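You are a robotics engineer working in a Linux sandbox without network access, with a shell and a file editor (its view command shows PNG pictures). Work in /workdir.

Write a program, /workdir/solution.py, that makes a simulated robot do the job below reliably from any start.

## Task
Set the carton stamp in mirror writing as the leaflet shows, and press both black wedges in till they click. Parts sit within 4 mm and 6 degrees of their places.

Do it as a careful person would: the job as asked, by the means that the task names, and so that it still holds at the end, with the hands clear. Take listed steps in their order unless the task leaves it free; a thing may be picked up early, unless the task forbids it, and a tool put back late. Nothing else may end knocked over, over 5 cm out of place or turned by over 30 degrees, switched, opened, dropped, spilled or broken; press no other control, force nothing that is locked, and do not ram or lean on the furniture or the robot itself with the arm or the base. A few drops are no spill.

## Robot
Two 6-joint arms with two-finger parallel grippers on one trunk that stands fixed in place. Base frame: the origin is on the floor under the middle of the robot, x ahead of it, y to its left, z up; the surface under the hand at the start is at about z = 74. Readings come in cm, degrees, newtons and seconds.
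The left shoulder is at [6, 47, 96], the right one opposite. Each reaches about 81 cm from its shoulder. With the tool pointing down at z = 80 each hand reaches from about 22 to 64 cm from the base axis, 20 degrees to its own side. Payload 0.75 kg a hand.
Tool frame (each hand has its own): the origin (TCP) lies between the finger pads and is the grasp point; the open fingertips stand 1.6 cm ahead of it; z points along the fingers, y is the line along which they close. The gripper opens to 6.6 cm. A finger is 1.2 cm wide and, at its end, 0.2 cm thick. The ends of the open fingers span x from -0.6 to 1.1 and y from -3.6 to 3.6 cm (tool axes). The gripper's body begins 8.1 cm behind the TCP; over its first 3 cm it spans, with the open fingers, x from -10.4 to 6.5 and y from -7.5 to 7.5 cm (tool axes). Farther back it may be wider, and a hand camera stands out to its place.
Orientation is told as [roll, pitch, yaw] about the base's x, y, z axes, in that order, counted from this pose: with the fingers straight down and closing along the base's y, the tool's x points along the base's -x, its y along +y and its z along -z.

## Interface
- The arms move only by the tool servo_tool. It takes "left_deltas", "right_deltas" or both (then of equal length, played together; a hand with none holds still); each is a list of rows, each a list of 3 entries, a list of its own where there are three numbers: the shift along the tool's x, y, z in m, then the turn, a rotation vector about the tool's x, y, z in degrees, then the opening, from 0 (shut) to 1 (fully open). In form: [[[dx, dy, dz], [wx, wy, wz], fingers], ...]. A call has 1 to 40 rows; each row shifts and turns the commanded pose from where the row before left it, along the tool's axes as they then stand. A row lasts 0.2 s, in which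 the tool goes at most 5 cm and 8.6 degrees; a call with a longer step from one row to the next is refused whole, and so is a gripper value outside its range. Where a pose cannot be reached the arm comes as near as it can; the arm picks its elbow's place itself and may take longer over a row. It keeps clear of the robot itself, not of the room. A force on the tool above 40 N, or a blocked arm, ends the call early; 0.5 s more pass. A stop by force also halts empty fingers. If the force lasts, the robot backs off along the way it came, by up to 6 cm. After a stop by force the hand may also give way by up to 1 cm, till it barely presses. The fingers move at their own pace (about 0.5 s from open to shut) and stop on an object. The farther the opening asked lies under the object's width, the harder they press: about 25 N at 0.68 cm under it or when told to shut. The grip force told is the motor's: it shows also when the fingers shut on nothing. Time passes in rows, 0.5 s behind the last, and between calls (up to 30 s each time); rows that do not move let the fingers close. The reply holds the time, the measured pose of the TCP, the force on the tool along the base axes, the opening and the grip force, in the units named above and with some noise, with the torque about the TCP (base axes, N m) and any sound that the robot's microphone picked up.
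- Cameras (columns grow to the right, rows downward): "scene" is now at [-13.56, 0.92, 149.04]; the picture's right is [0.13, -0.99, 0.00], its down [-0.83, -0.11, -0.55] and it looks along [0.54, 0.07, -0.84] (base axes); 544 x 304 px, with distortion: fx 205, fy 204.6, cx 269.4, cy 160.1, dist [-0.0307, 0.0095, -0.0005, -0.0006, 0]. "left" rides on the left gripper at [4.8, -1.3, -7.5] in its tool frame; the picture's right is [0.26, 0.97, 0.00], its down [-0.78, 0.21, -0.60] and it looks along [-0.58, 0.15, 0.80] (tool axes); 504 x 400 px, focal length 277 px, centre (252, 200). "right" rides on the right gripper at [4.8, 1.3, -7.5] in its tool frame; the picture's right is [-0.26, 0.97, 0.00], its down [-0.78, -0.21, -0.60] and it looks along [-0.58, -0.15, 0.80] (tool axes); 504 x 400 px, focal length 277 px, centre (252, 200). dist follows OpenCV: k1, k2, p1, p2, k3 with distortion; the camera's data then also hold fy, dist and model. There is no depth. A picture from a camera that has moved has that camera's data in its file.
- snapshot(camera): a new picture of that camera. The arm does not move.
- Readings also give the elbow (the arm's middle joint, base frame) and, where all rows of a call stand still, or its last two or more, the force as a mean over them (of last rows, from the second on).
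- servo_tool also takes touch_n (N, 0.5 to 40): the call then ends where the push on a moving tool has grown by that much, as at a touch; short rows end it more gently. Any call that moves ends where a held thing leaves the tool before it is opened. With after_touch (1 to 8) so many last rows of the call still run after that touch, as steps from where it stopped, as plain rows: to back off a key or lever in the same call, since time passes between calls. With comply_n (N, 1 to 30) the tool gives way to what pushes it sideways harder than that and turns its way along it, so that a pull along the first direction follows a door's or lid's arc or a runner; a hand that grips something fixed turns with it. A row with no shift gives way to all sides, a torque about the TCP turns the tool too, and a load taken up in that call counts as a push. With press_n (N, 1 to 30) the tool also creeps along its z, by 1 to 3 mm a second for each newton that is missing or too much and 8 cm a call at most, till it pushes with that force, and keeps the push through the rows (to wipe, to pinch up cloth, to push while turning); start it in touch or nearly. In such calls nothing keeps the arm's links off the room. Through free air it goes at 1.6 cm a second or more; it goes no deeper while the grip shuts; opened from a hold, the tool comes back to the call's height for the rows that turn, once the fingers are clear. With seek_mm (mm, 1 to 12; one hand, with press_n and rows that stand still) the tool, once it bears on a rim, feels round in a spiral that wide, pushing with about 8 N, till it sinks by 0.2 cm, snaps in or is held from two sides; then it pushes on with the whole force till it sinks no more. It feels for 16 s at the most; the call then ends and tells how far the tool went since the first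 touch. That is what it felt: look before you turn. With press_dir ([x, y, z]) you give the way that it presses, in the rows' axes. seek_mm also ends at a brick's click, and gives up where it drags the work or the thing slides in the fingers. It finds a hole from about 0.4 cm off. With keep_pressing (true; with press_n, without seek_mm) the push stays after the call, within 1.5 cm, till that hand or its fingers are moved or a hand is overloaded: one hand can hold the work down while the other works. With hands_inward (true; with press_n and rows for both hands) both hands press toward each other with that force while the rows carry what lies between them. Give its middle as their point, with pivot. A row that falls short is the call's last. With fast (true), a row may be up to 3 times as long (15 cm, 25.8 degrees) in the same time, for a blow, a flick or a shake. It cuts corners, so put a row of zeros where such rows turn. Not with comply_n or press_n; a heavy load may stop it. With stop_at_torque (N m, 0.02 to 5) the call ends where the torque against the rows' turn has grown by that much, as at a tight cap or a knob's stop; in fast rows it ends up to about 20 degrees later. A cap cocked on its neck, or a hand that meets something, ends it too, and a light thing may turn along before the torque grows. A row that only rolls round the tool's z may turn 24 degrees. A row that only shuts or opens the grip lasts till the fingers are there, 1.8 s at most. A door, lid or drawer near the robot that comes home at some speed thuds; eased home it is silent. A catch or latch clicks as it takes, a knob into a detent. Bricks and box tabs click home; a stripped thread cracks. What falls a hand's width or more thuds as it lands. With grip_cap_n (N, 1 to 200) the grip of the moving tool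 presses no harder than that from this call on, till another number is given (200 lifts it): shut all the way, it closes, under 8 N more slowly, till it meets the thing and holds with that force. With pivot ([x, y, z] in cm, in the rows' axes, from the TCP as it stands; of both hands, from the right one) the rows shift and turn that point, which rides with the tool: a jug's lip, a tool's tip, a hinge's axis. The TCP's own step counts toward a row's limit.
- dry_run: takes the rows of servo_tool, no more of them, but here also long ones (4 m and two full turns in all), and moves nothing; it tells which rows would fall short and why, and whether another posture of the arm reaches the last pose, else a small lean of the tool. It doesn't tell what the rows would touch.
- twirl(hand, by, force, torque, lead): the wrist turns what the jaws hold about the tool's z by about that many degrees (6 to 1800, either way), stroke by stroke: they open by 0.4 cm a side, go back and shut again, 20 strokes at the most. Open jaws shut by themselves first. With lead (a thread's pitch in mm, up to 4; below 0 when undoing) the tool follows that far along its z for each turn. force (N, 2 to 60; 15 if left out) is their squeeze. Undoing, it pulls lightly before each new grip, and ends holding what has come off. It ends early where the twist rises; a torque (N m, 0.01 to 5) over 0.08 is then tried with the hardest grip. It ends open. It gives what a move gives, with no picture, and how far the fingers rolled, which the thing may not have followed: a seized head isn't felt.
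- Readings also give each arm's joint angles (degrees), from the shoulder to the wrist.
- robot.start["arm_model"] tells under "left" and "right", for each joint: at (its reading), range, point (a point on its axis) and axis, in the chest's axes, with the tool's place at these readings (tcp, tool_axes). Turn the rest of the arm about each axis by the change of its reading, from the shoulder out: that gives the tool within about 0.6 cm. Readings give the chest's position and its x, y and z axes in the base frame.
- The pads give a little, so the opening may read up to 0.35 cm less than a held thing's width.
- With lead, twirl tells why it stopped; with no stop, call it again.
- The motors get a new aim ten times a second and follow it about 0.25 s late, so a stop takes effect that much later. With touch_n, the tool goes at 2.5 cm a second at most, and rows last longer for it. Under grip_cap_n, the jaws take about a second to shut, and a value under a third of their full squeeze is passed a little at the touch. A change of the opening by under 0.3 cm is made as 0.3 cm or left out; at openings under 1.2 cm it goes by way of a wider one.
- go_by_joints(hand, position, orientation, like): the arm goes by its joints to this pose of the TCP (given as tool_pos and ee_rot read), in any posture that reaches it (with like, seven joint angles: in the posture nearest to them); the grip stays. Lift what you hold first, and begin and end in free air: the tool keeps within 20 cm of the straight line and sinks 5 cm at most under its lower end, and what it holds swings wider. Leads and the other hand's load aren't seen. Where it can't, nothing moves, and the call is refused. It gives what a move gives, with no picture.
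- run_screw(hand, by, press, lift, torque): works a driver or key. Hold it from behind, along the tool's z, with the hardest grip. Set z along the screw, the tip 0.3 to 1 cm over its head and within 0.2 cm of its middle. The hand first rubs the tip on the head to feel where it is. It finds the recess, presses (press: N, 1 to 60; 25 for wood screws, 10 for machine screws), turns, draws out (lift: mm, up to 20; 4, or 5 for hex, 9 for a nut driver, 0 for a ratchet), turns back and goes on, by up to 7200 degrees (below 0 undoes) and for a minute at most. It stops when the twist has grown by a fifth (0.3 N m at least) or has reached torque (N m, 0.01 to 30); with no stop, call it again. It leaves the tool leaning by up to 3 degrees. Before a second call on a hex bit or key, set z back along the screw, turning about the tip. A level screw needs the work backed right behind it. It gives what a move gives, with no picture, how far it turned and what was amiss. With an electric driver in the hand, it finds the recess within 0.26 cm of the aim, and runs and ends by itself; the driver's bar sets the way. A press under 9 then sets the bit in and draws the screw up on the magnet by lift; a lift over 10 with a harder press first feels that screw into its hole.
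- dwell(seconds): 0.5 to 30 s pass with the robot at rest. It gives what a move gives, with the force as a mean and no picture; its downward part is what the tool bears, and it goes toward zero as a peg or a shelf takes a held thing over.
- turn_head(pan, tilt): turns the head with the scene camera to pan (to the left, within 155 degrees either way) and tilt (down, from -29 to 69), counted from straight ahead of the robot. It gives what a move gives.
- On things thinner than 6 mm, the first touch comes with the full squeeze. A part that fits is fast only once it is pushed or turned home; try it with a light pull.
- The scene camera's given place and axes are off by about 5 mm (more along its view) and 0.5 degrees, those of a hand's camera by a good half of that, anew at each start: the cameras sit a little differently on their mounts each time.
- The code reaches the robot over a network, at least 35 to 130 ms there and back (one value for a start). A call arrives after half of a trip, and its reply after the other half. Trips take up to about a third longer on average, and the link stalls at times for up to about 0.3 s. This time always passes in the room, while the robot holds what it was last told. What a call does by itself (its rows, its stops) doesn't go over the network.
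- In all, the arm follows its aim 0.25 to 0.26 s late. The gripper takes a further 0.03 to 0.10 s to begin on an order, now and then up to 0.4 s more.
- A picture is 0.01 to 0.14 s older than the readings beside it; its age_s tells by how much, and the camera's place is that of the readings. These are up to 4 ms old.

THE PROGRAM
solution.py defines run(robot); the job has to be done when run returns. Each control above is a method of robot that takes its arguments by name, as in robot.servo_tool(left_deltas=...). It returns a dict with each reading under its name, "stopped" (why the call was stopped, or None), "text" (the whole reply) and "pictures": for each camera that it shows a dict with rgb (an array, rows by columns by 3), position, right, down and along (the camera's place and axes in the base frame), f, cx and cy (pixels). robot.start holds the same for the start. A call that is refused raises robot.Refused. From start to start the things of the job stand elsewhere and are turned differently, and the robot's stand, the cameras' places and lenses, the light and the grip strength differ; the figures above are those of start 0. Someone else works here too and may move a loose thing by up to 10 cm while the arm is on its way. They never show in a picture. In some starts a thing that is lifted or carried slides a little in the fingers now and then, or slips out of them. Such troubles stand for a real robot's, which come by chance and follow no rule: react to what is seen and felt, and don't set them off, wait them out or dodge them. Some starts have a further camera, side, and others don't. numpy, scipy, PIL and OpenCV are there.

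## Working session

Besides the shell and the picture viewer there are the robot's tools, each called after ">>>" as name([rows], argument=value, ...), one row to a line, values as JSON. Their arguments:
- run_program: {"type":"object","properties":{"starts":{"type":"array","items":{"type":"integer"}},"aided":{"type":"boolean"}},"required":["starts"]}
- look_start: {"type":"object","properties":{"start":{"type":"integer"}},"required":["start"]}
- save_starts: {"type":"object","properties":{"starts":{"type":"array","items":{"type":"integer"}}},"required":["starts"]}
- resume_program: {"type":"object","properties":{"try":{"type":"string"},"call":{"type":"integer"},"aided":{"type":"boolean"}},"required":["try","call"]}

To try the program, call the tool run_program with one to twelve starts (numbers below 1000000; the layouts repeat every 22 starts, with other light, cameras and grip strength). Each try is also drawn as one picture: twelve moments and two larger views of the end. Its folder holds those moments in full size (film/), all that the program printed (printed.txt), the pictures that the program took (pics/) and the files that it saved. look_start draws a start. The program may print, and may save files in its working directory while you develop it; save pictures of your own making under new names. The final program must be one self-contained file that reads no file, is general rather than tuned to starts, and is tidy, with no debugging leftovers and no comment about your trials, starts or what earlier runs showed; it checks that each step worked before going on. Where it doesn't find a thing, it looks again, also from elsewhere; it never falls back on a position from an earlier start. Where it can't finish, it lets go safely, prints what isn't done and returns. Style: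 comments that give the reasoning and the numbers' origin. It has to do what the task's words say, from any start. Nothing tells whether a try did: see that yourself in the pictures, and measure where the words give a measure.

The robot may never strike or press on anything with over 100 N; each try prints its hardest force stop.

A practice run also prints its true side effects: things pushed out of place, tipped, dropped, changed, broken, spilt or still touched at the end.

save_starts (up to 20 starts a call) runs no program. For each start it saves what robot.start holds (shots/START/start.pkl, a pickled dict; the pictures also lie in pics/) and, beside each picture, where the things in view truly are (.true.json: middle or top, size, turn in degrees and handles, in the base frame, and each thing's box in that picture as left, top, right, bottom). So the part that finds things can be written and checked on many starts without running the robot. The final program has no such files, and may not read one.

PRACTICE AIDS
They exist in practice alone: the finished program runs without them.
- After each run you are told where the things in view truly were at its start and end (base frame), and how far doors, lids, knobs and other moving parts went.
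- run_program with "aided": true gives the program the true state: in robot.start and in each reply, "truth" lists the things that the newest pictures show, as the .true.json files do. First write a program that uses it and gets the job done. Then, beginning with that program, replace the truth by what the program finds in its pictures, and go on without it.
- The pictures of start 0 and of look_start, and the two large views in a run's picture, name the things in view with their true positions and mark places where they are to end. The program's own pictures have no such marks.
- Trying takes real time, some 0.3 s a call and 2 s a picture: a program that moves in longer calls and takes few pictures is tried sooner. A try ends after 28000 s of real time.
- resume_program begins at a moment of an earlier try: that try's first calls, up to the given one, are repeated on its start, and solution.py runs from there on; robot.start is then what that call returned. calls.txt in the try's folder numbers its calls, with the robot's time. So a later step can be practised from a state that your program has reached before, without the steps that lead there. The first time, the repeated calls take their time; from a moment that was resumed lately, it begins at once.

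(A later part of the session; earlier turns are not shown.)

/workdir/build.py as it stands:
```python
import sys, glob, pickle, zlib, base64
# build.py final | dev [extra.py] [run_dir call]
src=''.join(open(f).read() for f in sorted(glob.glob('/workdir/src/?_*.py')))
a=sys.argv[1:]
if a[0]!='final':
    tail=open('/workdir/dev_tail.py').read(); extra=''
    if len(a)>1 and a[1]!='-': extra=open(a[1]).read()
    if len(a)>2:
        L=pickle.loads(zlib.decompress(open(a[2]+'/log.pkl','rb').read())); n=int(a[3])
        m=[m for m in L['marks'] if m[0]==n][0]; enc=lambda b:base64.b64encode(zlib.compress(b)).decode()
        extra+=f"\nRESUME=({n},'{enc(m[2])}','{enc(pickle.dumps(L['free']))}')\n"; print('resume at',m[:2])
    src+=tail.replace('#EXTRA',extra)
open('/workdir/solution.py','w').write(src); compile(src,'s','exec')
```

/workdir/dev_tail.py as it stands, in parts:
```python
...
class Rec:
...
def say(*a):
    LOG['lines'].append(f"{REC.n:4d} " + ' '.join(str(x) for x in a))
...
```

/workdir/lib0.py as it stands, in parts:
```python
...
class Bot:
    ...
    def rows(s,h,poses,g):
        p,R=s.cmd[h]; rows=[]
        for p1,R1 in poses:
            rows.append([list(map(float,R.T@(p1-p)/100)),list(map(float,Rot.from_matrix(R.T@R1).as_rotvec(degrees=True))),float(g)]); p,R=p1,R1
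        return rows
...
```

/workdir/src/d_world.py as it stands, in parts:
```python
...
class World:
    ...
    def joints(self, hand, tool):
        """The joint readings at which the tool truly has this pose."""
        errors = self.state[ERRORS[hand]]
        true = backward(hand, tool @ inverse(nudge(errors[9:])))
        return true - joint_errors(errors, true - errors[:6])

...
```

>>> resume_program(try="016_start9", call=22, aided=true)

```text
start 9: the program ran to its end; ended at 144 s after 32 calls; force stops 0; side effects: none; picture: runs/020_start9/film.png
truly, at the start (base frame, cm): letter f block middle [45.7, 24.1, 75.2], turned -130.0 degrees; letter r block middle [52.7, 28.1, 75.2], turned 138.0 degrees; letter a block middle [69.2, -15.4, 75.2], turned -160.0 degrees; letter g block middle [63.3, -22.0, 75.2], turned 36.0 degrees; letter i block middle [43.2, 12.9, 75.2], turned 90.0 degrees; letter l block middle [34.2, -0.5, 75.2], turned 157.0 degrees; letter e block middle [55.9, -35.7, 75.2], turned 122.0 degrees; arrow block middle [39.8, 2.1, 75.2], turned -2.0 degrees; letter g block middle [52.1, 14.5, 75.2], turned 14.0 degrees; letter l block middle [57.6, 21.9, 75.2], turned 90.0 degrees; letter a block middle [37.5, -28.8, 75.2], turned -39.0 degrees; letter s block middle [68.2, -8.3, 75.2], turned -165.0 degrees; letter s block middle [55.6, -27.4, 75.2], turned 85.0 degrees; goblet block middle [37.3, -6.9, 75.2], turned 160.0 degrees; locking wedge middle [46.2, -51.6, 75.1], turned 76.0 degrees; locking wedge middle [33.2, -14.2, 75.1], turned 16.0 degrees
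truly, at the end (base frame, cm): letter f block middle [57.3, 2.5, 76.6], turned -91.0 degrees; letter r block middle [52.7, 28.1, 75.2], turned 138.0 degrees; letter a block middle [69.2, -15.4, 75.2], turned -160.0 degrees; letter g block middle [63.3, -22.0, 75.2], turned 36.0 degrees; letter i block middle [43.2, 12.9, 75.2], turned 90.0 degrees; letter l block middle [34.2, -0.5, 75.2], turned 157.0 degrees; letter e block middle [55.9, -35.7, 75.2], turned 122.0 degrees; arrow block middle [39.8, 2.1, 75.2], turned -2.0 degrees; letter g block middle [52.1, 14.5, 75.2], turned 14.0 degrees; letter l block middle [57.6, 21.9, 75.2], turned 90.0 degrees; letter a block middle [37.5, -28.8, 75.2], turned -39.0 degrees; letter s block middle [36.1, 18.8, 75.2], turned -136.0 degrees; letter s block middle [55.6, -27.4, 75.2], turned 85.0 degrees; goblet block middle [37.3, -6.9, 75.2], turned 160.0 degrees; locking wedge middle [46.2, -51.6, 75.1], turned 76.0 degrees; locking wedge middle [33.2, -14.2, 75.1], turned 16.0 degrees
calls 54 looks 7 t 144.4 cpu 21 MB 470
```

```bash
cd /workdir && cut -c1-170 runs/020_start9/log.txt | head -30
```

```text
  22 PICK S [66.5 -3.2 75.2] right w4.0 sk11 cost 6.3 q[ 38.  69.  44. -25.  18.  42.] goal None
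  24   look r S | 
  24 INSPECT S [66.7 -3.2 75.3] sure 0.0
  26   look r S | 
  26   pick -> False
  26 [('letter s block', [66.4, -2.8, 75.2], -166.0, 0), ('letter s block', [55.6, -27.4, 75.2], 85.0, 0)]
  26 PICK S [66.3 -3.1 75.3] right w4.0 sk12 cost 6.2 q[ 37.  69.  43. -15.  20.  31.] goal None
  28   look r S | 
  32    trim 3 [0.04 0.08 0.04]
  33    grip 3.92
  34 PUT_ASIDE
  34 SET_DOWN
  36   look r G I | 
  39 [('letter s block', [36.1, 18.8, 75.2], -136.0, 0), ('letter s block', [55.6, -27.4, 75.2], 85.0, 0)]
  39 PICK F [45.7 23.4 75.2] left w2.4 sk0 cost 2.1 q[ 27.  29. 123. 126.  12.  40.] goal None
  42   look l F R I | 
  45    grip 2.31
  46 LOAD 0
  48   look l F | F*[ 0.2 -0.5 -0.1] 
  51    lower 3 [ 0.   -0.2   0.24]
  52   look l F | F*[ 0.2 -0.4 -0.1] 
  54 [('letter s block', [36.1, 18.8, 75.2], -136.0, 0), ('letter s block', [55.6, -27.4, 75.2], 85.0, 0)]
```

```bash
cd /workdir && cat > x_drop.py <<'E'
_ga=Rec.__getattr__; DROP=dict(rng=None,n=0,job=None)
def _ga2(self,name):
    call=_ga(self,name)
    if name!='servo_tool': return call
    def c(**kw):
        job=DROP['job']; key=[k for k in kw if 'deltas' in k][0]
        if job.world.held is not None and kw.get('fast') and DROP['n']<6 and DROP['rng'].random()<0.3:
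            DROP['n']+=1; rows=kw[key][:-3]; k=min(len(rows),int(DROP['rng'].integers(0,len(rows)+4)))
            z=[[0,0,0],[0,0,0]]
            kw[key]=(rows[:k]+[[r[0],r[1],1.0] for r in (rows[k:k+2]+[z,z])[:2]]+[z+[1.0]]*2+[z+[0.0]]*4)[:40]
            r=call(**kw); r['stopped']='dev drop'
            say('   DROP',job.world.held.kind,k,len(rows),r[key[:-7]+'_tool_pos'])
            return r
        return call(**kw)
    return c
Rec.__getattr__=_ga2
_dm=dev_main
def dev_main(job):
    DROP.update(job=job,rng=np.random.default_rng(int(1000*job.arms['left'].joints.sum())%9999+int(job.arms['left'].table[2]*10))); _dm(job)
E
python build.py dev x_drop.py
```

```text
(no output)
```

>>> run_program(starts=[2,3,5,6,13,14], aided=true)

```text
start 2: the program ran to its end; ended at 313 s after 132 calls; force stops 0; side effects: none; picture: runs/021_start2/film.png
truly, at the start (base frame, cm): letter f block middle [43.3, 32.1, 75.2], turned 167.0 degrees; letter r block middle [48.4, 50.8, 75.2], turned -178.0 degrees; letter a block middle [51.8, -18.2, 75.2], turned 99.0 degrees; letter g block middle [41.4, -34.8, 75.2], turned 30.0 degrees; letter i block middle [66.4, 17.7, 75.2], turned -39.0 degrees; letter l block middle [37.4, 32.0, 75.2], turned -134.0 degrees; letter e block middle [36.4, -22.1, 75.2], turned -177.0 degrees; arrow block middle [49.5, 39.5, 75.2], turned -28.0 degrees; letter g block middle [52.7, 26.1, 75.2], turned 103.0 degrees; letter l block middle [66.0, 34.3, 75.2], turned -153.0 degrees; letter a block middle [40.5, -5.4, 75.2], turned -162.0 degrees; letter s block middle [43.1, 20.4, 75.2], turned 176.0 degrees; letter s block middle [27.2, -24.1, 75.2], turned -162.0 degrees; goblet block middle [61.8, -11.5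, 75.2], turned 37.0 degrees; locking wedge middle [31.5, -4.7, 75.1], turned 164.0 degrees; locking wedge middle [64.8, -29.7, 75.1], turned -46.0 degrees
truly, at the end (base frame, cm): letter f block middle [57.3, 10.7, 76.6], turned -90.0 degrees; letter r block middle [48.4, 50.8, 75.2], turned -178.0 degrees; letter a block middle [51.8, -18.2, 75.2], turned 99.0 degrees; letter g block middle [41.4, -34.8, 75.2], turned 30.0 degrees; letter i block middle [66.4, 17.7, 75.2], turned -39.0 degrees; letter l block middle [37.4, 32.0, 75.2], turned -134.0 degrees; letter e block middle [36.4, -22.1, 75.2], turned -177.0 degrees; arrow block middle [49.5, 39.5, 75.2], turned -28.0 degrees; letter g block middle [52.7, 26.1, 75.2], turned 103.0 degrees; letter l block middle [66.0, 34.3, 75.2], turned -153.0 degrees; letter a block middle [40.5, -5.4, 75.2], turned -162.0 degrees; letter s block middle [43.1, 20.4, 75.2], turned 176.0 degrees; letter s block middle [27.2, -24.1, 75.2], turned -162.0 degrees; goblet block middle [61.8, -11.5, 75.2], turned 37.0 degrees; locking wedge middle [31.5, -4.7, 75.1], turned 164.0 degrees; locking wedge middle [64.8, -29.7, 75.1], turned -46.0 degrees
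Stopped: no loose 'F' was found
faults 16 ["the 'F' of the far row is not set", "the 'R' of the far row is not set"]
calls 132 looks 57 t 312.7 cpu 32 MB 273

start 3: the program ran to its end; ended at 1280 s after 590 calls; force stops 0; side effects: none; picture: runs/021_start3/film.png
truly, at the start (base frame, cm): letter f block middle [26.3, 12.0, 75.2], turned 112.0 degrees; letter r block middle [55.2, 33.5, 75.2], turned 106.0 degrees; letter a block middle [48.5, -22.5, 75.2], turned -81.0 degrees; letter g block middle [41.4, -34.9, 75.2], turned 16.0 degrees; letter i block middle [59.7, 19.3, 75.2], turned 101.0 degrees; letter l block middle [37.0, -9.6, 75.2], turned 96.0 degrees; letter e block middle [37.2, -1.9, 75.2], turned 119.0 degrees; arrow block middle [35.3, 21.4, 75.2], turned -9.0 degrees; letter g block middle [54.3, 14.4, 75.2], turned -63.0 degrees; letter l block middle [36.4, 10.6, 75.2], turned -57.0 degrees; letter a block middle [58.7, -36.0, 75.2], turned -120.0 degrees; letter s block middle [45.4, 18.1, 75.2], turned -6.0 degrees; letter s block middle [61.0, -29.7, 75.2], turned -71.0 degrees; goblet block middle [29.7, 2.1, 75.2], turned 138.0 degrees; locking wedge middle [39.5, -44.3, 75.1], turned 98.0 degrees; locking wedge middle [67.1, -16.3, 75.1], turned 113.0 degrees
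truly, at the end (base frame, cm): letter r block middle [57.3, -11.2, 76.6], turned -90.0 degrees; letter a block middle [50.7, -6.3, 76.6], turned -89.0 degrees; letter g block middle [50.7, -11.7, 76.6], turned -89.0 degrees; letter i block middle [57.3, -2.9, 76.6], turned 90.0 degrees; letter l block middle [57.3, -1.1, 76.6], turned -90.0 degrees; letter e block middle [57.3, 1.3, 76.6], turned -90.0 degrees; arrow block middle [50.7, -14.1, 76.6], turned -89.0 degrees; letter g block middle [57.3, -5.1, 76.6], turned -90.0 degrees; letter l block middle [50.7, -9.1, 76.6], turned -89.0 degrees; letter a block middle [57.3, -8.2, 76.6], turned -90.0 degrees; letter s block middle [50.7, -3.4, 76.6], turned -89.0 degrees; letter s block middle [50.7, -0.7, 76.6], turned -89.0 degrees; goblet block middle [50.7, 1.7, 76.6], turned -89.0 degrees; locking wedge middle [57.3, 3.9, 77.0], turned 90.0 degrees; locking wedge middle [50.7, 3.9, 77.0], turned 90.0 degrees
faults 0 []
calls 590 looks 152 t 1279.9 cpu 122 MB 306

start 5: the program ran to its end; ended at 1122 s after 536 calls; force stops 0; side effects: none; picture: runs/021_start5/film.png
truly, at the start (base frame, cm): letter f block middle [50.2, 35.7, 75.2], turned 42.0 degrees; letter r block middle [46.4, 44.3, 75.2], turned 107.0 degrees; letter a block middle [47.0, -26.1, 75.2], turned 38.0 degrees; letter g block middle [39.0, -16.3, 75.2], turned -9.0 degrees; letter i block middle [31.9, 19.0, 75.2], turned 59.0 degrees; letter l block middle [64.8, 21.4, 75.2], turned 161.0 degrees; letter e block middle [54.9, -15.2, 75.2], turned -53.0 degrees; arrow block middle [33.0, -0.3, 75.2], turned 17.0 degrees; letter g block middle [54.5, 23.3, 75.2], turned 38.0 degrees; letter l block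 middle [70.4, 41.1, 75.2], turned -77.0 degrees; letter a block middle [41.1, -0.3, 75.2], turned 108.0 degrees; letter s block middle [25.0, 33.8, 75.2], turned -146.0 degrees; letter s block middle [44.9, -37.1, 75.2], turned -59.0 degrees; goblet block middle [64.8, -13.2, 75.2], turned 67.0 degrees; locking wedge middle [61.5, -28.0, 75.1], turned 40.0 degrees; locking wedge middle [44.0, 20.7, 75.1], turned 139.0 degrees
truly, at the end (base frame, cm): letter f block middle [57.3, -3.8, 76.6], turned -90.0 degrees; letter r block middle [57.3, -1.2, 76.6], turned -90.0 degrees; letter a block middle [50.7, 3.6, 76.6], turned -90.0 degrees; letter g block middle [50.7, -1.7, 76.6], turned -90.0 degrees; letter i block middle [57.3, 7.1, 76.6], turned -90.0 degrees; letter l block middle [50.7, 0.9, 76.6], turned -90.0 degrees; letter e block middle [57.3, 11.3, 76.6], turned -90.0 degrees; arrow block middle [50.7, -4.1, 76.6], turned -90.0 degrees; letter g block middle [57.3, 4.9, 76.6], turned -90.0 degrees; letter l block middle [57.3, 8.9, 76.6], turned -90.0 degrees; letter a block middle [57.3, 1.8, 76.6], turned -90.0 degrees; letter s block middle [50.7, 6.6, 76.6], turned 90.0 degrees; letter s block middle [50.7, 9.3, 76.6], turned 90.0 degrees; goblet block middle [50.7, 11.6, 76.6], turned -90.0 degrees; locking wedge middle [57.3, 13.9, 77.0], turned -90.0 degrees; locking wedge middle [50.7, 13.9, 77.0], turned 90.0 degrees
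faults 0 []
calls 536 looks 124 t 1121.5 cpu 77 MB 303

start 6: the program ran to its end; ended at 129 s after 47 calls; force stops 0; side effects: none; picture: runs/021_start6/film.png
truly, at the start (base frame, cm): letter f block middle [57.8, 25.6, 75.2], turned 175.0 degrees; letter r block middle [46.0, 12.1, 75.2], turned 6.0 degrees; letter a block middle [46.1, -24.5, 75.2], turned 6.0 degrees; letter g block middle [50.9, -30.5, 75.2], turned -98.0 degrees; letter i block middle [31.7, 2.8, 75.2], turned 39.0 degrees; letter l block middle [23.4, 18.9, 75.2], turned 30.0 degrees; letter e block middle [38.6, -9.9, 75.2], turned -108.0 degrees; arrow block middle [68.4, 25.2, 75.2], turned 160.0 degrees; letter g block middle [53.8, 17.9, 75.2], turned 123.0 degrees; letter l block middle [43.5, 26.8, 75.2], turned -101.0 degrees; letter a block middle [38.0, -22.2, 75.2], turned 148.0 degrees; letter s block middle [50.0, 40.0, 75.2], turned 148.0 degrees; letter s block middle [40.2, -0.6, 75.2], turned 111.0 degrees; goblet block middle [26.8, -33.5, 75.2], turned -18.0 degrees; locking wedge middle [58.1, -23.6, 75.1], turned -65.0 degrees; locking wedge middle [29.8, -4.3, 75.1], turned -70.0 degrees
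truly, at the end (base frame, cm): letter f block middle [57.4, 2.5, 77.2], turned -114.0 degrees; letter r block middle [46.0, 12.1, 75.2], turned 6.0 degrees; letter a block middle [46.1, -24.5, 75.2], turned 6.0 degrees; letter g block middle [50.9, -30.5, 75.2], turned -98.0 degrees; letter i block middle [31.7, 2.8, 75.2], turned 39.0 degrees; letter l block middle [23.4, 18.9, 75.2], turned 30.0 degrees; letter e block middle [38.6, -9.9, 75.2], turned -108.0 degrees; arrow block middle [68.4, 25.2, 75.2], turned 160.0 degrees; letter g block middle [53.8, 17.9, 75.2], turned 123.0 degrees; letter l block middle [43.5, 26.8, 75.2], turned -101.0 degrees; letter a block middle [38.0, -22.2, 75.2], turned 148.0 degrees; letter s block middle [50.0, 40.0, 75.2], turned 148.0 degrees; letter s block middle [40.2, -0.6, 75.2], turned 111.0 degrees; goblet block middle [26.8, -33.5, 75.2], turned -18.0 degrees; locking wedge middle [58.1, -23.6, 75.1], turned -65.0 degrees; locking wedge middle [29.8, -4.3, 75.1], turned -70.0 degrees
Stopped: the 'F' lies where no hand can take it
faults 16 ["the 'F' of the far row is not set", "the 'R' of the far row is not set"]
calls 47 looks 18 t 128.5 cpu 23 MB 455

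start 13: the program ran to its end; ended at 1200 s after 548 calls; force stops 0; side effects: none; picture: runs/021_start13/film.png
truly, at the start (base frame, cm): letter f block middle [51.0, 25.5, 75.2], turned -123.0 degrees; letter r block middle [31.3, 9.8, 75.2], turned 150.0 degrees; letter a block middle [35.1, -15.2, 75.2], turned -36.0 degrees; letter g block middle [29.3, -22.5, 75.2], turned -122.0 degrees; letter i block middle [40.0, 18.2, 75.2], turned 97.0 degrees; letter l block middle [48.7, 33.0, 75.2], turned -97.0 degrees; letter e block middle [46.2, -29.0, 75.2], turned 8.0 degrees; arrow block middle [23.3, 8.8, 75.2], turned 30.0 degrees; letter g block middle [40.0, 2.4, 75.2], turned -86.0 degrees; letter l block middle [58.4, 23.3, 75.2], turned -19.0 degrees; letter a block middle [67.2, 8.4, 75.2], turned -116.0 degrees; letter s block middle [66.5, 17.6, 75.2], turned 125.0 degrees; letter s block middle [63.5, -30.4, 75.2], turned -56.0 degrees; goblet block middle [55.0, -25.5, 75.2], turned 88.0 degrees; locking wedge middle [61.9, -17.3, 75.1], turned -53.0 degrees; locking wedge middle [45.9, -16.3, 75.1], turned -21.0 degrees
truly, at the end (base frame, cm): letter f block middle [57.3, -8.8, 76.6], turned -90.0 degrees; letter r block middle [57.3, -6.2, 76.6], turned -90.0 degrees; letter a block middle [57.3, -3.2, 76.6], turned -90.0 degrees; letter g block middle [50.7, -6.7, 76.6], turned -90.0 degrees; letter i block middle [57.3, 2.1, 76.6], turned -90.0 degrees; letter l block middle [57.3, 3.9, 76.6], turned -90.0 degrees; letter e block middle [57.3, 6.3, 76.6], turned -90.0 degrees; arrow block middle [50.7, -9.1, 76.6], turned -90.0 degrees; letter g block middle [57.3, -0.1, 76.6], turned -90.0 degrees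; letter l block middle [50.7, -4.1, 76.6], turned -90.0 degrees; letter a block middle [50.7, -1.4, 76.6], turned -90.0 degrees; letter s block middle [50.7, 1.6, 76.6], turned 90.0 degrees; letter s block middle [50.7, 4.3, 76.6], turned -90.0 degrees; goblet block middle [50.7, 6.6, 76.6], turned -90.0 degrees; locking wedge middle [50.7, 8.9, 77.0], turned 90.0 degrees; locking wedge middle [57.3, 8.9, 77.0], turned -89.0 degrees
faults 0 []
calls 548 looks 136 t 1199.5 cpu 85 MB 432

start 14: the program ran to its end; ended at 1456 s after 666 calls; force stops 0; side effects: none; picture: runs/021_start14/film.png
truly, at the start (base frame, cm): letter f block middle [46.4, 35.6, 75.2], turned -127.0 degrees; letter r block middle [59.1, 21.1, 75.2], turned -94.0 degrees; letter a block middle [29.9, -27.0, 75.2], turned -125.0 degrees; letter g block middle [39.1, -27.4, 75.2], turned -66.0 degrees; letter i block middle [70.3, 28.7, 75.2], turned 94.0 degrees; letter l block middle [37.3, 11.5, 75.2], turned 42.0 degrees; letter e block middle [45.0, -40.1, 75.2], turned 44.0 degrees; arrow block middle [34.1, -5.7, 75.2], turned 60.0 degrees; letter g block middle [53.1, 14.0, 75.2], turned -153.0 degrees; letter l block middle [39.7, 32.0, 75.2], turned -1.0 degrees; letter a block middle [43.2, 0.0, 75.2], turned 6.0 degrees; letter s block middle [65.8, 23.0, 75.2], turned 8.0 degrees; letter s block middle [68.2, -16.1, 75.2], turned -135.0 degrees; goblet block middle [37.5, -48.8, 75.2], turned 10.0 degrees; locking wedge middle [54.7, -35.0, 75.1], turned 141.0 degrees; locking wedge middle [58.9, -43.3, 75.1], turned -100.0 degrees
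truly, at the end (base frame, cm): letter f block middle [57.3, -13.8, 76.6], turned -90.0 degrees; letter r block middle [57.3, -11.2, 76.6], turned -90.0 degrees; letter a block middle [50.7, -6.4, 76.6], turned -90.0 degrees; letter g block middle [50.7, -11.7, 76.6], turned -90.0 degrees; letter i block middle [57.3, -2.9, 76.6], turned 90.0 degrees; letter l block middle [50.7, -9.1, 76.6], turned -90.0 degrees; letter e block middle [57.3, 1.4, 76.6], turned -90.0 degrees; arrow block middle [50.7, -14.1, 76.6], turned -90.0 degrees; letter g block middle [57.3, -5.1, 76.6], turned -90.0 degrees; letter l block middle [57.3, -1.0, 76.6], turned -90.0 degrees; letter a block middle [57.3, -8.2, 76.6], turned -90.0 degrees; letter s block middle [50.7, -3.4, 76.6], turned -90.0 degrees; letter s block middle [50.7, -0.7, 76.6], turned 90.0 degrees; goblet block middle [50.7, 1.6, 76.6], turned -90.0 degrees; locking wedge middle [50.7, 3.9, 77.0], turned 90.0 degrees; locking wedge middle [57.3, 3.9, 77.0], turned 90.0 degrees
faults 0 []
calls 666 looks 171 t 1456.5 cpu 116 MB 272
```

```bash
cd /workdir; ls; wc -l src/*; cat src/a_geom.py src/b_things.py
```

```text
an1.py
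an10.py
an11.py
an12.py
an13.py
an14.py
an15.py
an2.py
an3.py
an4.py
an5.py
an6.py
an7.py
an8.py
an9.py
build.py
dev.py
dev_tail.py
dv.py
e1.py
ed1.py
ed2.py
ed3.py
ed4.py
ed5.py
ed6.py
exp1.py
exp2.py
exp3.py
fake.py
fit0.py
fl.py
glyphs.pkl
hy.py
ih.py
l4.pkl
ld.py
lg.py
lib0.py
mont.py
o1.txt
o2.txt
ol.py
pics
runs
shots
solution.py
src
start0
sub.py
t1.py
t2.py
t3.py
t4.py
t5.py
t6.py
t7.py
up.py
v
vt.py
x1.py
x2.py
x_drop.py
x_rake.py
   121 src/a_geom.py
   210 src/b_things.py
   313 src/c_view.py
   409 src/d_world.py
   310 src/e_plan.py
   218 src/f_arm.py
   458 src/g_job.py
  2039 total
import itertools

import cv2
import numpy as np
from scipy.spatial import ConvexHull
from scipy.spatial.transform import Rotation

# ---------------------------------------------------------------------------------------------
# Geometry. Lengths are in cm, angles in degrees. A pose is a 4 x 4 matrix, and the helpers
# also take stacks of them, so that thousands of candidate poses can be tested at once.
# ---------------------------------------------------------------------------------------------
X, Y, Z = 0, 1, 2


def shift(x, y, z):
    x, y, z = np.broadcast_arrays(x, y, z)
    pose = np.tile(np.eye(4), x.shape + (1, 1))
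    pose[..., :3, 3] = np.stack([x, y, z], -1)
    return pose


def turn(axis, degrees):
    angle = np.radians(degrees)
    i, j = (axis + 1) % 3, (axis + 2) % 3
    pose = np.tile(np.eye(4), np.shape(angle) + (1, 1))
    pose[..., i, i] = pose[..., j, j] = np.cos(angle)
    pose[..., j, i] = np.sin(angle)
    pose[..., i, j] = -np.sin(angle)
    return pose


def inverse(pose):
    back = np.zeros_like(pose)
    back[..., :3, :3] = np.swapaxes(pose[..., :3, :3], -1, -2)
    back[..., :3, 3:] = -back[..., :3, :3] @ pose[..., :3, 3:]
    back[..., 3, 3] = 1
    return back


def carry(pose, points):
    """Points (n, 3) given in the frame of a pose, in the frame that the pose is given in."""
    return points @ np.swapaxes(pose[..., :3, :3], -1, -2) + pose[..., None, :3, 3]


def nudge(six):
    """The pose made of a shift and a rotation vector."""
    pose = shift(*six[:3])
    pose[:3, :3] = Rotation.from_rotvec(six[3:], degrees=True).as_matrix()
    return pose


def between(start, end):
    """The shift and rotation vector, in the axes of start, that lead from start to end."""
    step = inverse(start) @ end
    return np.r_[step[:3, 3], Rotation.from_matrix(step[:3, :3]).as_rotvec(degrees=True)]


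def heading(pose, axis=X):
    return np.degrees(np.arctan2(pose[..., Y, axis], pose[..., X, axis]))


def grid(*ranges):
    """Every combination of the values, as one flat array for each range."""
    return [values.ravel() for values in np.meshgrid(*ranges, indexing="ij")]


# ---------------------------------------------------------------------------------------------
# Kinematics. Link lengths and joint ranges are those of robot.start["arm_model"].
# ---------------------------------------------------------------------------------------------
SIDE = {"left": -1, "right": 1}
UPPER_ARM, FOREARM, HAND = 30.594, 30.0, 19.974
ELBOW_KINK = 11.31  # the elbow sits this far ahead of the upper arm's zero direction
FINGERS_DOWN = np.diag([-1.0, 1, -1, 1])  # the tool's axes at roll = pitch = yaw = 0


def shoulder(hand):
    return np.array([6.0, -47.0 * SIDE[hand], 96.0])


def bearing(hand, place):
    """The azimuth under which a place lies from a shoulder."""
    away = place - shoulder(hand)
    return np.degrees(np.arctan2(away[..., Y], away[..., X]))


def nearer_hand(place):
    return "left" if place[Y] > 0 else "right"


def forward(hand, joints):
    """Tool pose for the six joint angles."""
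    q, side = np.moveaxis(np.asarray(joints, float), -1, 0), SIDE[hand]
    return (shift(*shoulder(hand)) @ turn(Z, side * q[0]) @ turn(Y, q[1] + ELBOW_KINK)
            @ shift(0, 0, UPPER_ARM) @ turn(Y, q[2] - ELBOW_KINK) @ shift(0, 0, FOREARM)
            @ turn(Z, side * q[3]) @ turn(Y, q[4]) @ turn(Z, side * q[5]) @ shift(0, 0, HAND))


def backward(hand, tool):
    """Joint angles for a tool pose, elbow up and wrist bent forward; NaN if it is too far."""
    side = SIDE[hand]
    wrist = tool[..., :3, 3] - HAND * tool[..., :3, Z] - shoulder(hand)
    span, full = np.linalg.norm(wrist, axis=-1), UPPER_ARM + FOREARM - 1e-3
    span = np.where(span < full + 0.2, np.minimum(span, full), span)  # a reading may overshoot
    with np.errstate(invalid="ignore"):
        bend = np.arccos((span**2 - UPPER_ARM**2 - FOREARM**2) / (2 * UPPER_ARM * FOREARM))
        rise = np.arccos((span**2 + UPPER_ARM**2 - FOREARM**2) / (2 * UPPER_ARM * span))
        waist, upper, bend = np.degrees([np.arctan2(wrist[..., Y], wrist[..., X]),
                                         np.arccos(wrist[..., Z] / span) - rise, bend])
        rest = inverse(turn(Z, waist) @ turn(Y, upper + bend)) @ tool
        roll, pitch, spin = np.degrees([np.arctan2(rest[..., Y, Z], rest[..., X, Z]),
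                                        np.arccos(np.clip(rest[..., Z, Z], -1, 1)),
                                        np.arctan2(rest[..., Z, Y], -rest[..., Z, X])])
    return np.stack([side * waist, upper - ELBOW_KINK, bend + ELBOW_KINK,
                     side * roll, pitch, side * spin], -1)


def tool_reading(reply, hand):
    roll, pitch, yaw = reply[hand + "_ee_rot"]
    return (shift(*reply[hand + "_tool_pos"]) @ turn(Z, yaw) @ turn(Y, pitch) @ turn(X, roll)
            @ FINGERS_DOWN)


# ---------------------------------------------------------------------------------------------
# The things of the job. Sizes were measured in close pictures. A thing's own frame lies in the
# middle of its box, with z up as it stands in the stamp; a block's y points to its letter's top.
# ---------------------------------------------------------------------------------------------
TABLE_TOP = 74.0
WORK_AREA = np.array([[20, -57], [80, 57]])  # the table top in front of the robot's platform
TABLE, WOOD, RED, GREY, BLACK, HIDDEN = range(6)  # what a pixel shows
RELIEF = 0.3  # a letter stands this high on its block
GLYPH_CELL = 0.02
NEAR, FAR = 24, 48  # from these distances a letter's strokes show 6 px and 3 px wide

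# The chase's x points away from the robot and its y to the left, away from the yellow bar.
CHASE_TOP, CHASE_FLOOR = 1.2, 0.1
ROW_X = (3.27, -3.27)  # middles of the far and the near channel
ROW_WIDTH, ROW_END = 4.1, 10.0

# The rows in the leaflet's order, each from the yellow bar to the left: seen from the robot it
# reads FRAGILE over an arrow, GLASS and a goblet, in mirror writing.
ORDER = (["F", "R", "A", "G", "I", "L", "E", "wedge"],
         ["arrow", "G", "L", "A", "S", "S", "goblet", "wedge"])


def bar(x0, x1, y0, y1):
    return np.array([(x0, y0), (x1, y0), (x1, y1), (x0, y1)])


def arc(x, y, rx, ry, start, end):
    """A curved stroke, 0.5 wide like all strokes, along an ellipse."""
    angle = np.radians(np.linspace(start, end, 40))
    outer, inner = (np.c_[x + (rx + d) * np.cos(angle), y + (ry + d) * np.sin(angle)]
                    for d in (0.25, -0.25))
    return np.vstack([outer, inner[::-1]])


# Each block's width, and its mirrored sign as polygons on its top.
BLOCKS = {
    "F": (2.4, [bar(0.45, 0.95, -1.55, 1.55), bar(-0.95, 0.95, 1.05, 1.55),
                bar(-0.57, 0.5, -0.25, 0.25)]),
    "R": (2.8, [bar(0.65, 1.15, -1.55, 1.55), bar(-0.15, 0.7, 1.05, 1.55),
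                bar(-0.15, 0.7, -0.25, 0.25), arc(-0.15, 0.65, 0.68, 0.65, 90, 270),
                [(-0.45, -0.2), (0.1, -0.2), (-0.6, -1.55), (-1.15, -1.55)]]),
    "A": (3.2, [[(-1.35, -1.55), (-0.35, 1.55), (0, 1.55), (0, 0.85), (-0.8, -1.55)],
                [(1.35, -1.55), (0.35, 1.55), (0, 1.55), (0, 0.85), (0.8, -1.55)],
                bar(-0.7, 0.7, -0.9, -0.4)]),
    "G": (3.0, [arc(0, 0, 1.0, 1.3, 130, -180), bar(-1.25, 0, -0.35, 0.15)]),
    "I": (1.4, [bar(-0.25, 0.25, -1.55, 1.55)]),
    "L": (2.2, [bar(0.35, 0.85, -1.55, 1.55), bar(-0.85, 0.85, -1.55, -1.05)]),
    "E": (2.6, [bar(0.55, 1.05, -1.55, 1.55), bar(-1.05, 1.05, 1.05, 1.55),
                bar(-0.63, 0.6, -0.25, 0.25), bar(-1.05, 1.05, -1.55, -1.05)]),
    "S": (2.7, [arc(0, 0.65, 0.85, 0.65, 150, -90), arc(0, -0.65, 0.85, 0.65, 330, 90)]),
    "arrow": (1.8, [[(0, 1.55), (0.68, 0.3), (-0.68, 0.3)], bar(-0.25, 0.25, -0.95, 0.35),
                    bar(-0.65, 0.65, -1.55, -1.15)]),
    "goblet": (2.0, [[(-0.75, 1.55), (-0.75, 0.65), (-0.65, 0.25), (-0.4, -0.05), (0, -0.2),
                      (0.4, -0.05), (0.65, 0.25), (0.75, 0.65), (0.75, 1.55)],
                     bar(-0.14, 0.14, -1.3, 0), bar(-0.55, 0.55, -1.55, -1.2)]),
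}
EITHER_WAY_ROUND = ("I", "S", "wedge")  # these look the same after a half turn


def box(low, high):
    return np.array(list(itertools.product(*zip(low, high))), float)


def along_edge(start, end, spacing):
    """Points on an edge, clear of its corners, and its direction at each of them."""
    length = np.linalg.norm(end - start)
    share = np.linspace(0.12, length - 0.12, max(2, round(length / spacing)))[:, None] / length
    return start + share * (end - start), np.tile((end - start) / length, (len(share), 1))


def stack(rows):
    """Joins a list of tuples of arrays into one array for each place in the tuples."""
    return [np.concatenate(column) for column in zip(*rows)]


class Shape:
    """A convex body of one colour, with or without a red sign on its top."""

    def __init__(self, corners, colour, sign=(), spacing=0.25):
        self.corners, self.colour = corners, colour
        self.size = 2 * np.abs(corners).max(0)
        self.top = corners[:, Z].max()
        planes = np.unique(ConvexHull(corners).equations.round(6) + 0.0, axis=0)
        self.normals, self.offsets = planes[:, :3], -planes[:, 3]
        on_face = np.abs(corners @ self.normals.T - self.offsets) < 1e-3
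        edges = []
        for a, b in itertools.combinations(range(len(corners)), 2):
            faces = np.flatnonzero(on_face[a] & on_face[b])
            if len(faces) == 2:
                points, tangents = along_edge(corners[a], corners[b], spacing)
                edges.append((points, tangents, np.tile(self.normals[faces], (len(points), 1, 1))))
        self.edges = stack(edges)
        self.glyph = None
        if sign:
            self.draw(sign)

    def draw(self, sign):
        """Rasters the sign and samples its outline, leaving out the corners."""
        self.glyph = np.zeros((201, 201), np.uint8)
        for polygon in sign:
            cells = np.round((np.array(polygon) / GLYPH_CELL + 100) * 16).astype(np.int32)
            cv2.fillPoly(self.glyph, [cells], 1, shift=4)
        marks = []
        for line in cv2.findContours(self.glyph, cv2.RETR_LIST, cv2.CHAIN_APPROX_NONE)[0]:
            line = (line[:, 0] - 100) * GLYPH_CELL
            ahead, behind = np.roll(line, -6, 0), np.roll(line, 6, 0)
            keep = np.flatnonzero(np.linalg.norm(ahead + behind - 2 * line, axis=1) < 0.055)[::8]
            tangents = np.c_[ahead - behind, np.zeros(len(line))][keep]
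            marks.append((np.c_[line[keep], np.full(len(keep), self.top)],
                          tangents / np.linalg.norm(tangents, axis=1, keepdims=True)))
        points, tangents = stack(marks)
        outward = np.cross(tangents, [0, 0, 1])
        outward[self.inked(points + 0.06 * outward)] *= -1
        self.marks = points, tangents, outward

    def inked(self, points):
        cells = np.clip(points[..., :2] / GLYPH_CELL + 100.5, 0, 200).astype(int)
        return self.glyph[cells[..., Y], cells[..., X]] > 0

    def cast(self, poses, eye, rays):
        """For each pose and ray: how far the ray runs to the body (or inf), and what it meets."""
        origin = np.einsum("hji,hj->hi", poses[:, :3, :3], eye - poses[:, :3, 3])
        rays = (rays @ poses[:, :3, :3]).astype(np.float32)
        near, far = np.zeros(rays.shape[:2], np.float32), np.full(rays.shape[:2], 1e4, np.float32)
        with np.errstate(divide="ignore", invalid="ignore"):
            for normal, offset in zip(self.normals.astype(np.float32), self.offsets):
                slope = rays @ normal
                reach = (offset - origin @ normal).astype(np.float32)[:, None] / slope
                near = np.where(slope < 0, np.maximum(near, reach), near)
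                far = np.where(slope > 0, np.minimum(far, reach), far)
        depth = np.where(near < far, near, np.inf)
        colour = np.full(depth.shape, self.colour)
        if self.glyph is not None:
            for height in (self.top + 0.04, self.top + RELIEF):
                reach = (height - origin[:, Z:]) / (rays[..., Z] + 1e-9)
                red = (reach > 0) & (reach < depth) & self.inked(
                    origin[:, None, :2] + reach[..., None] * rays[..., :2])
                depth, colour = np.where(red, reach, depth), np.where(red, RED, colour)
        return depth, colour

    def outline(self, eye):
        """The edges that show from eye: points, tangents, and directions away from the thing."""
        points, tangents, faces = self.edges
        facing = np.einsum("nfi,ni->nf", faces, eye - points) > 0
        rim = facing[:, 0] != facing[:, 1]
        lines = [(points[rim], tangents[rim], faces[rim].sum(1))]
        if self.glyph is not None and eye[Z] > self.top + 1:
            # The sign's walls are red too: where one faces the eye, the red ends at its foot.
            points, tangents, outward = self.marks
            averted = np.sum(outward * (eye - points), 1, keepdims=True) < 0
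            lines.append((points + averted * [0, 0, RELIEF], tangents, outward))
        return stack(lines)


SHAPES = {kind: Shape(box((-width / 2, -2, -1.25), (width / 2, 2, 1.25 - RELIEF)), WOOD, sign)
          for kind, (width, sign) in BLOCKS.items()}
SHAPES["wedge"] = Shape(np.vstack([box((-1.1, -2, -0.75), (1.1, 2, 1.6)),
                                   box((-0.75, -2, -1.6), (0.75, 2, -1.6))[::2]]), BLACK)
SHAPES["chase"] = Shape(box((-6.9, -11.6, -CHASE_TOP), (6.9, 11.6, CHASE_TOP)), GREY, spacing=0.4)


def chase_marks():
    """Edges of the yellow bar and of the brass pads on which the wedges come to sit."""
    lines = []
    for corners, height in [(bar(-5.53, 5.53, -11.58, -10.41), CHASE_TOP),
                            (bar(1.9, 4.72, 8.16, 9.59), CHASE_FLOOR),
                            (bar(-4.72, -1.9, 8.16, 9.59), CHASE_FLOOR)]:
        corners = np.c_[corners, np.full(4, height)]
        lines += [along_edge(corners[k - 1], corners[k], 0.3) for k in range(4)]
    points, tangents = stack(lines)
    return points, tangents, np.cross(tangents, [0, 0, 1])


CHASE_MARKS = chase_marks()


def resting_ways(kind):
    """The part's poses on a level top at z = 0, upright first."""
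    ways = np.array([turn(X, 0), turn(Y, 90), turn(Y, -90), turn(X, 90), turn(X, -90),
                     turn(X, 180)])
    ways[:, Z, 3] = np.abs(ways[:, Z, :3]) @ SHAPES[kind].size / 2
    return ways


class Thing:
    """A part or the chase, and where it is believed to be."""

    def __init__(self, kind, pose):
        self.kind, self.pose = kind, pose
        self.read_from = np.inf  # from how near a block's sign was read
        self.lead = 0.0  # by how much a wedge's pose has beaten the other ways that it may lie
        self.sights = []  # the directions from which it has been inspected
        self.awkward = None  # whether the filled chase would put it out of reach, once known
        self.pushes = 0
        self.home = False  # pushed along its row, or pressed in

    @property
    def doubtful(self):
        sure = self.lead >= 1 if self.kind == "wedge" else self.read_from < NEAR
        return not sure and len(self.sights) < 3

    @property
    def shape(self):
        return SHAPES[self.kind]

    @property
    def place(self):
        return self.pose[:3, 3]
```

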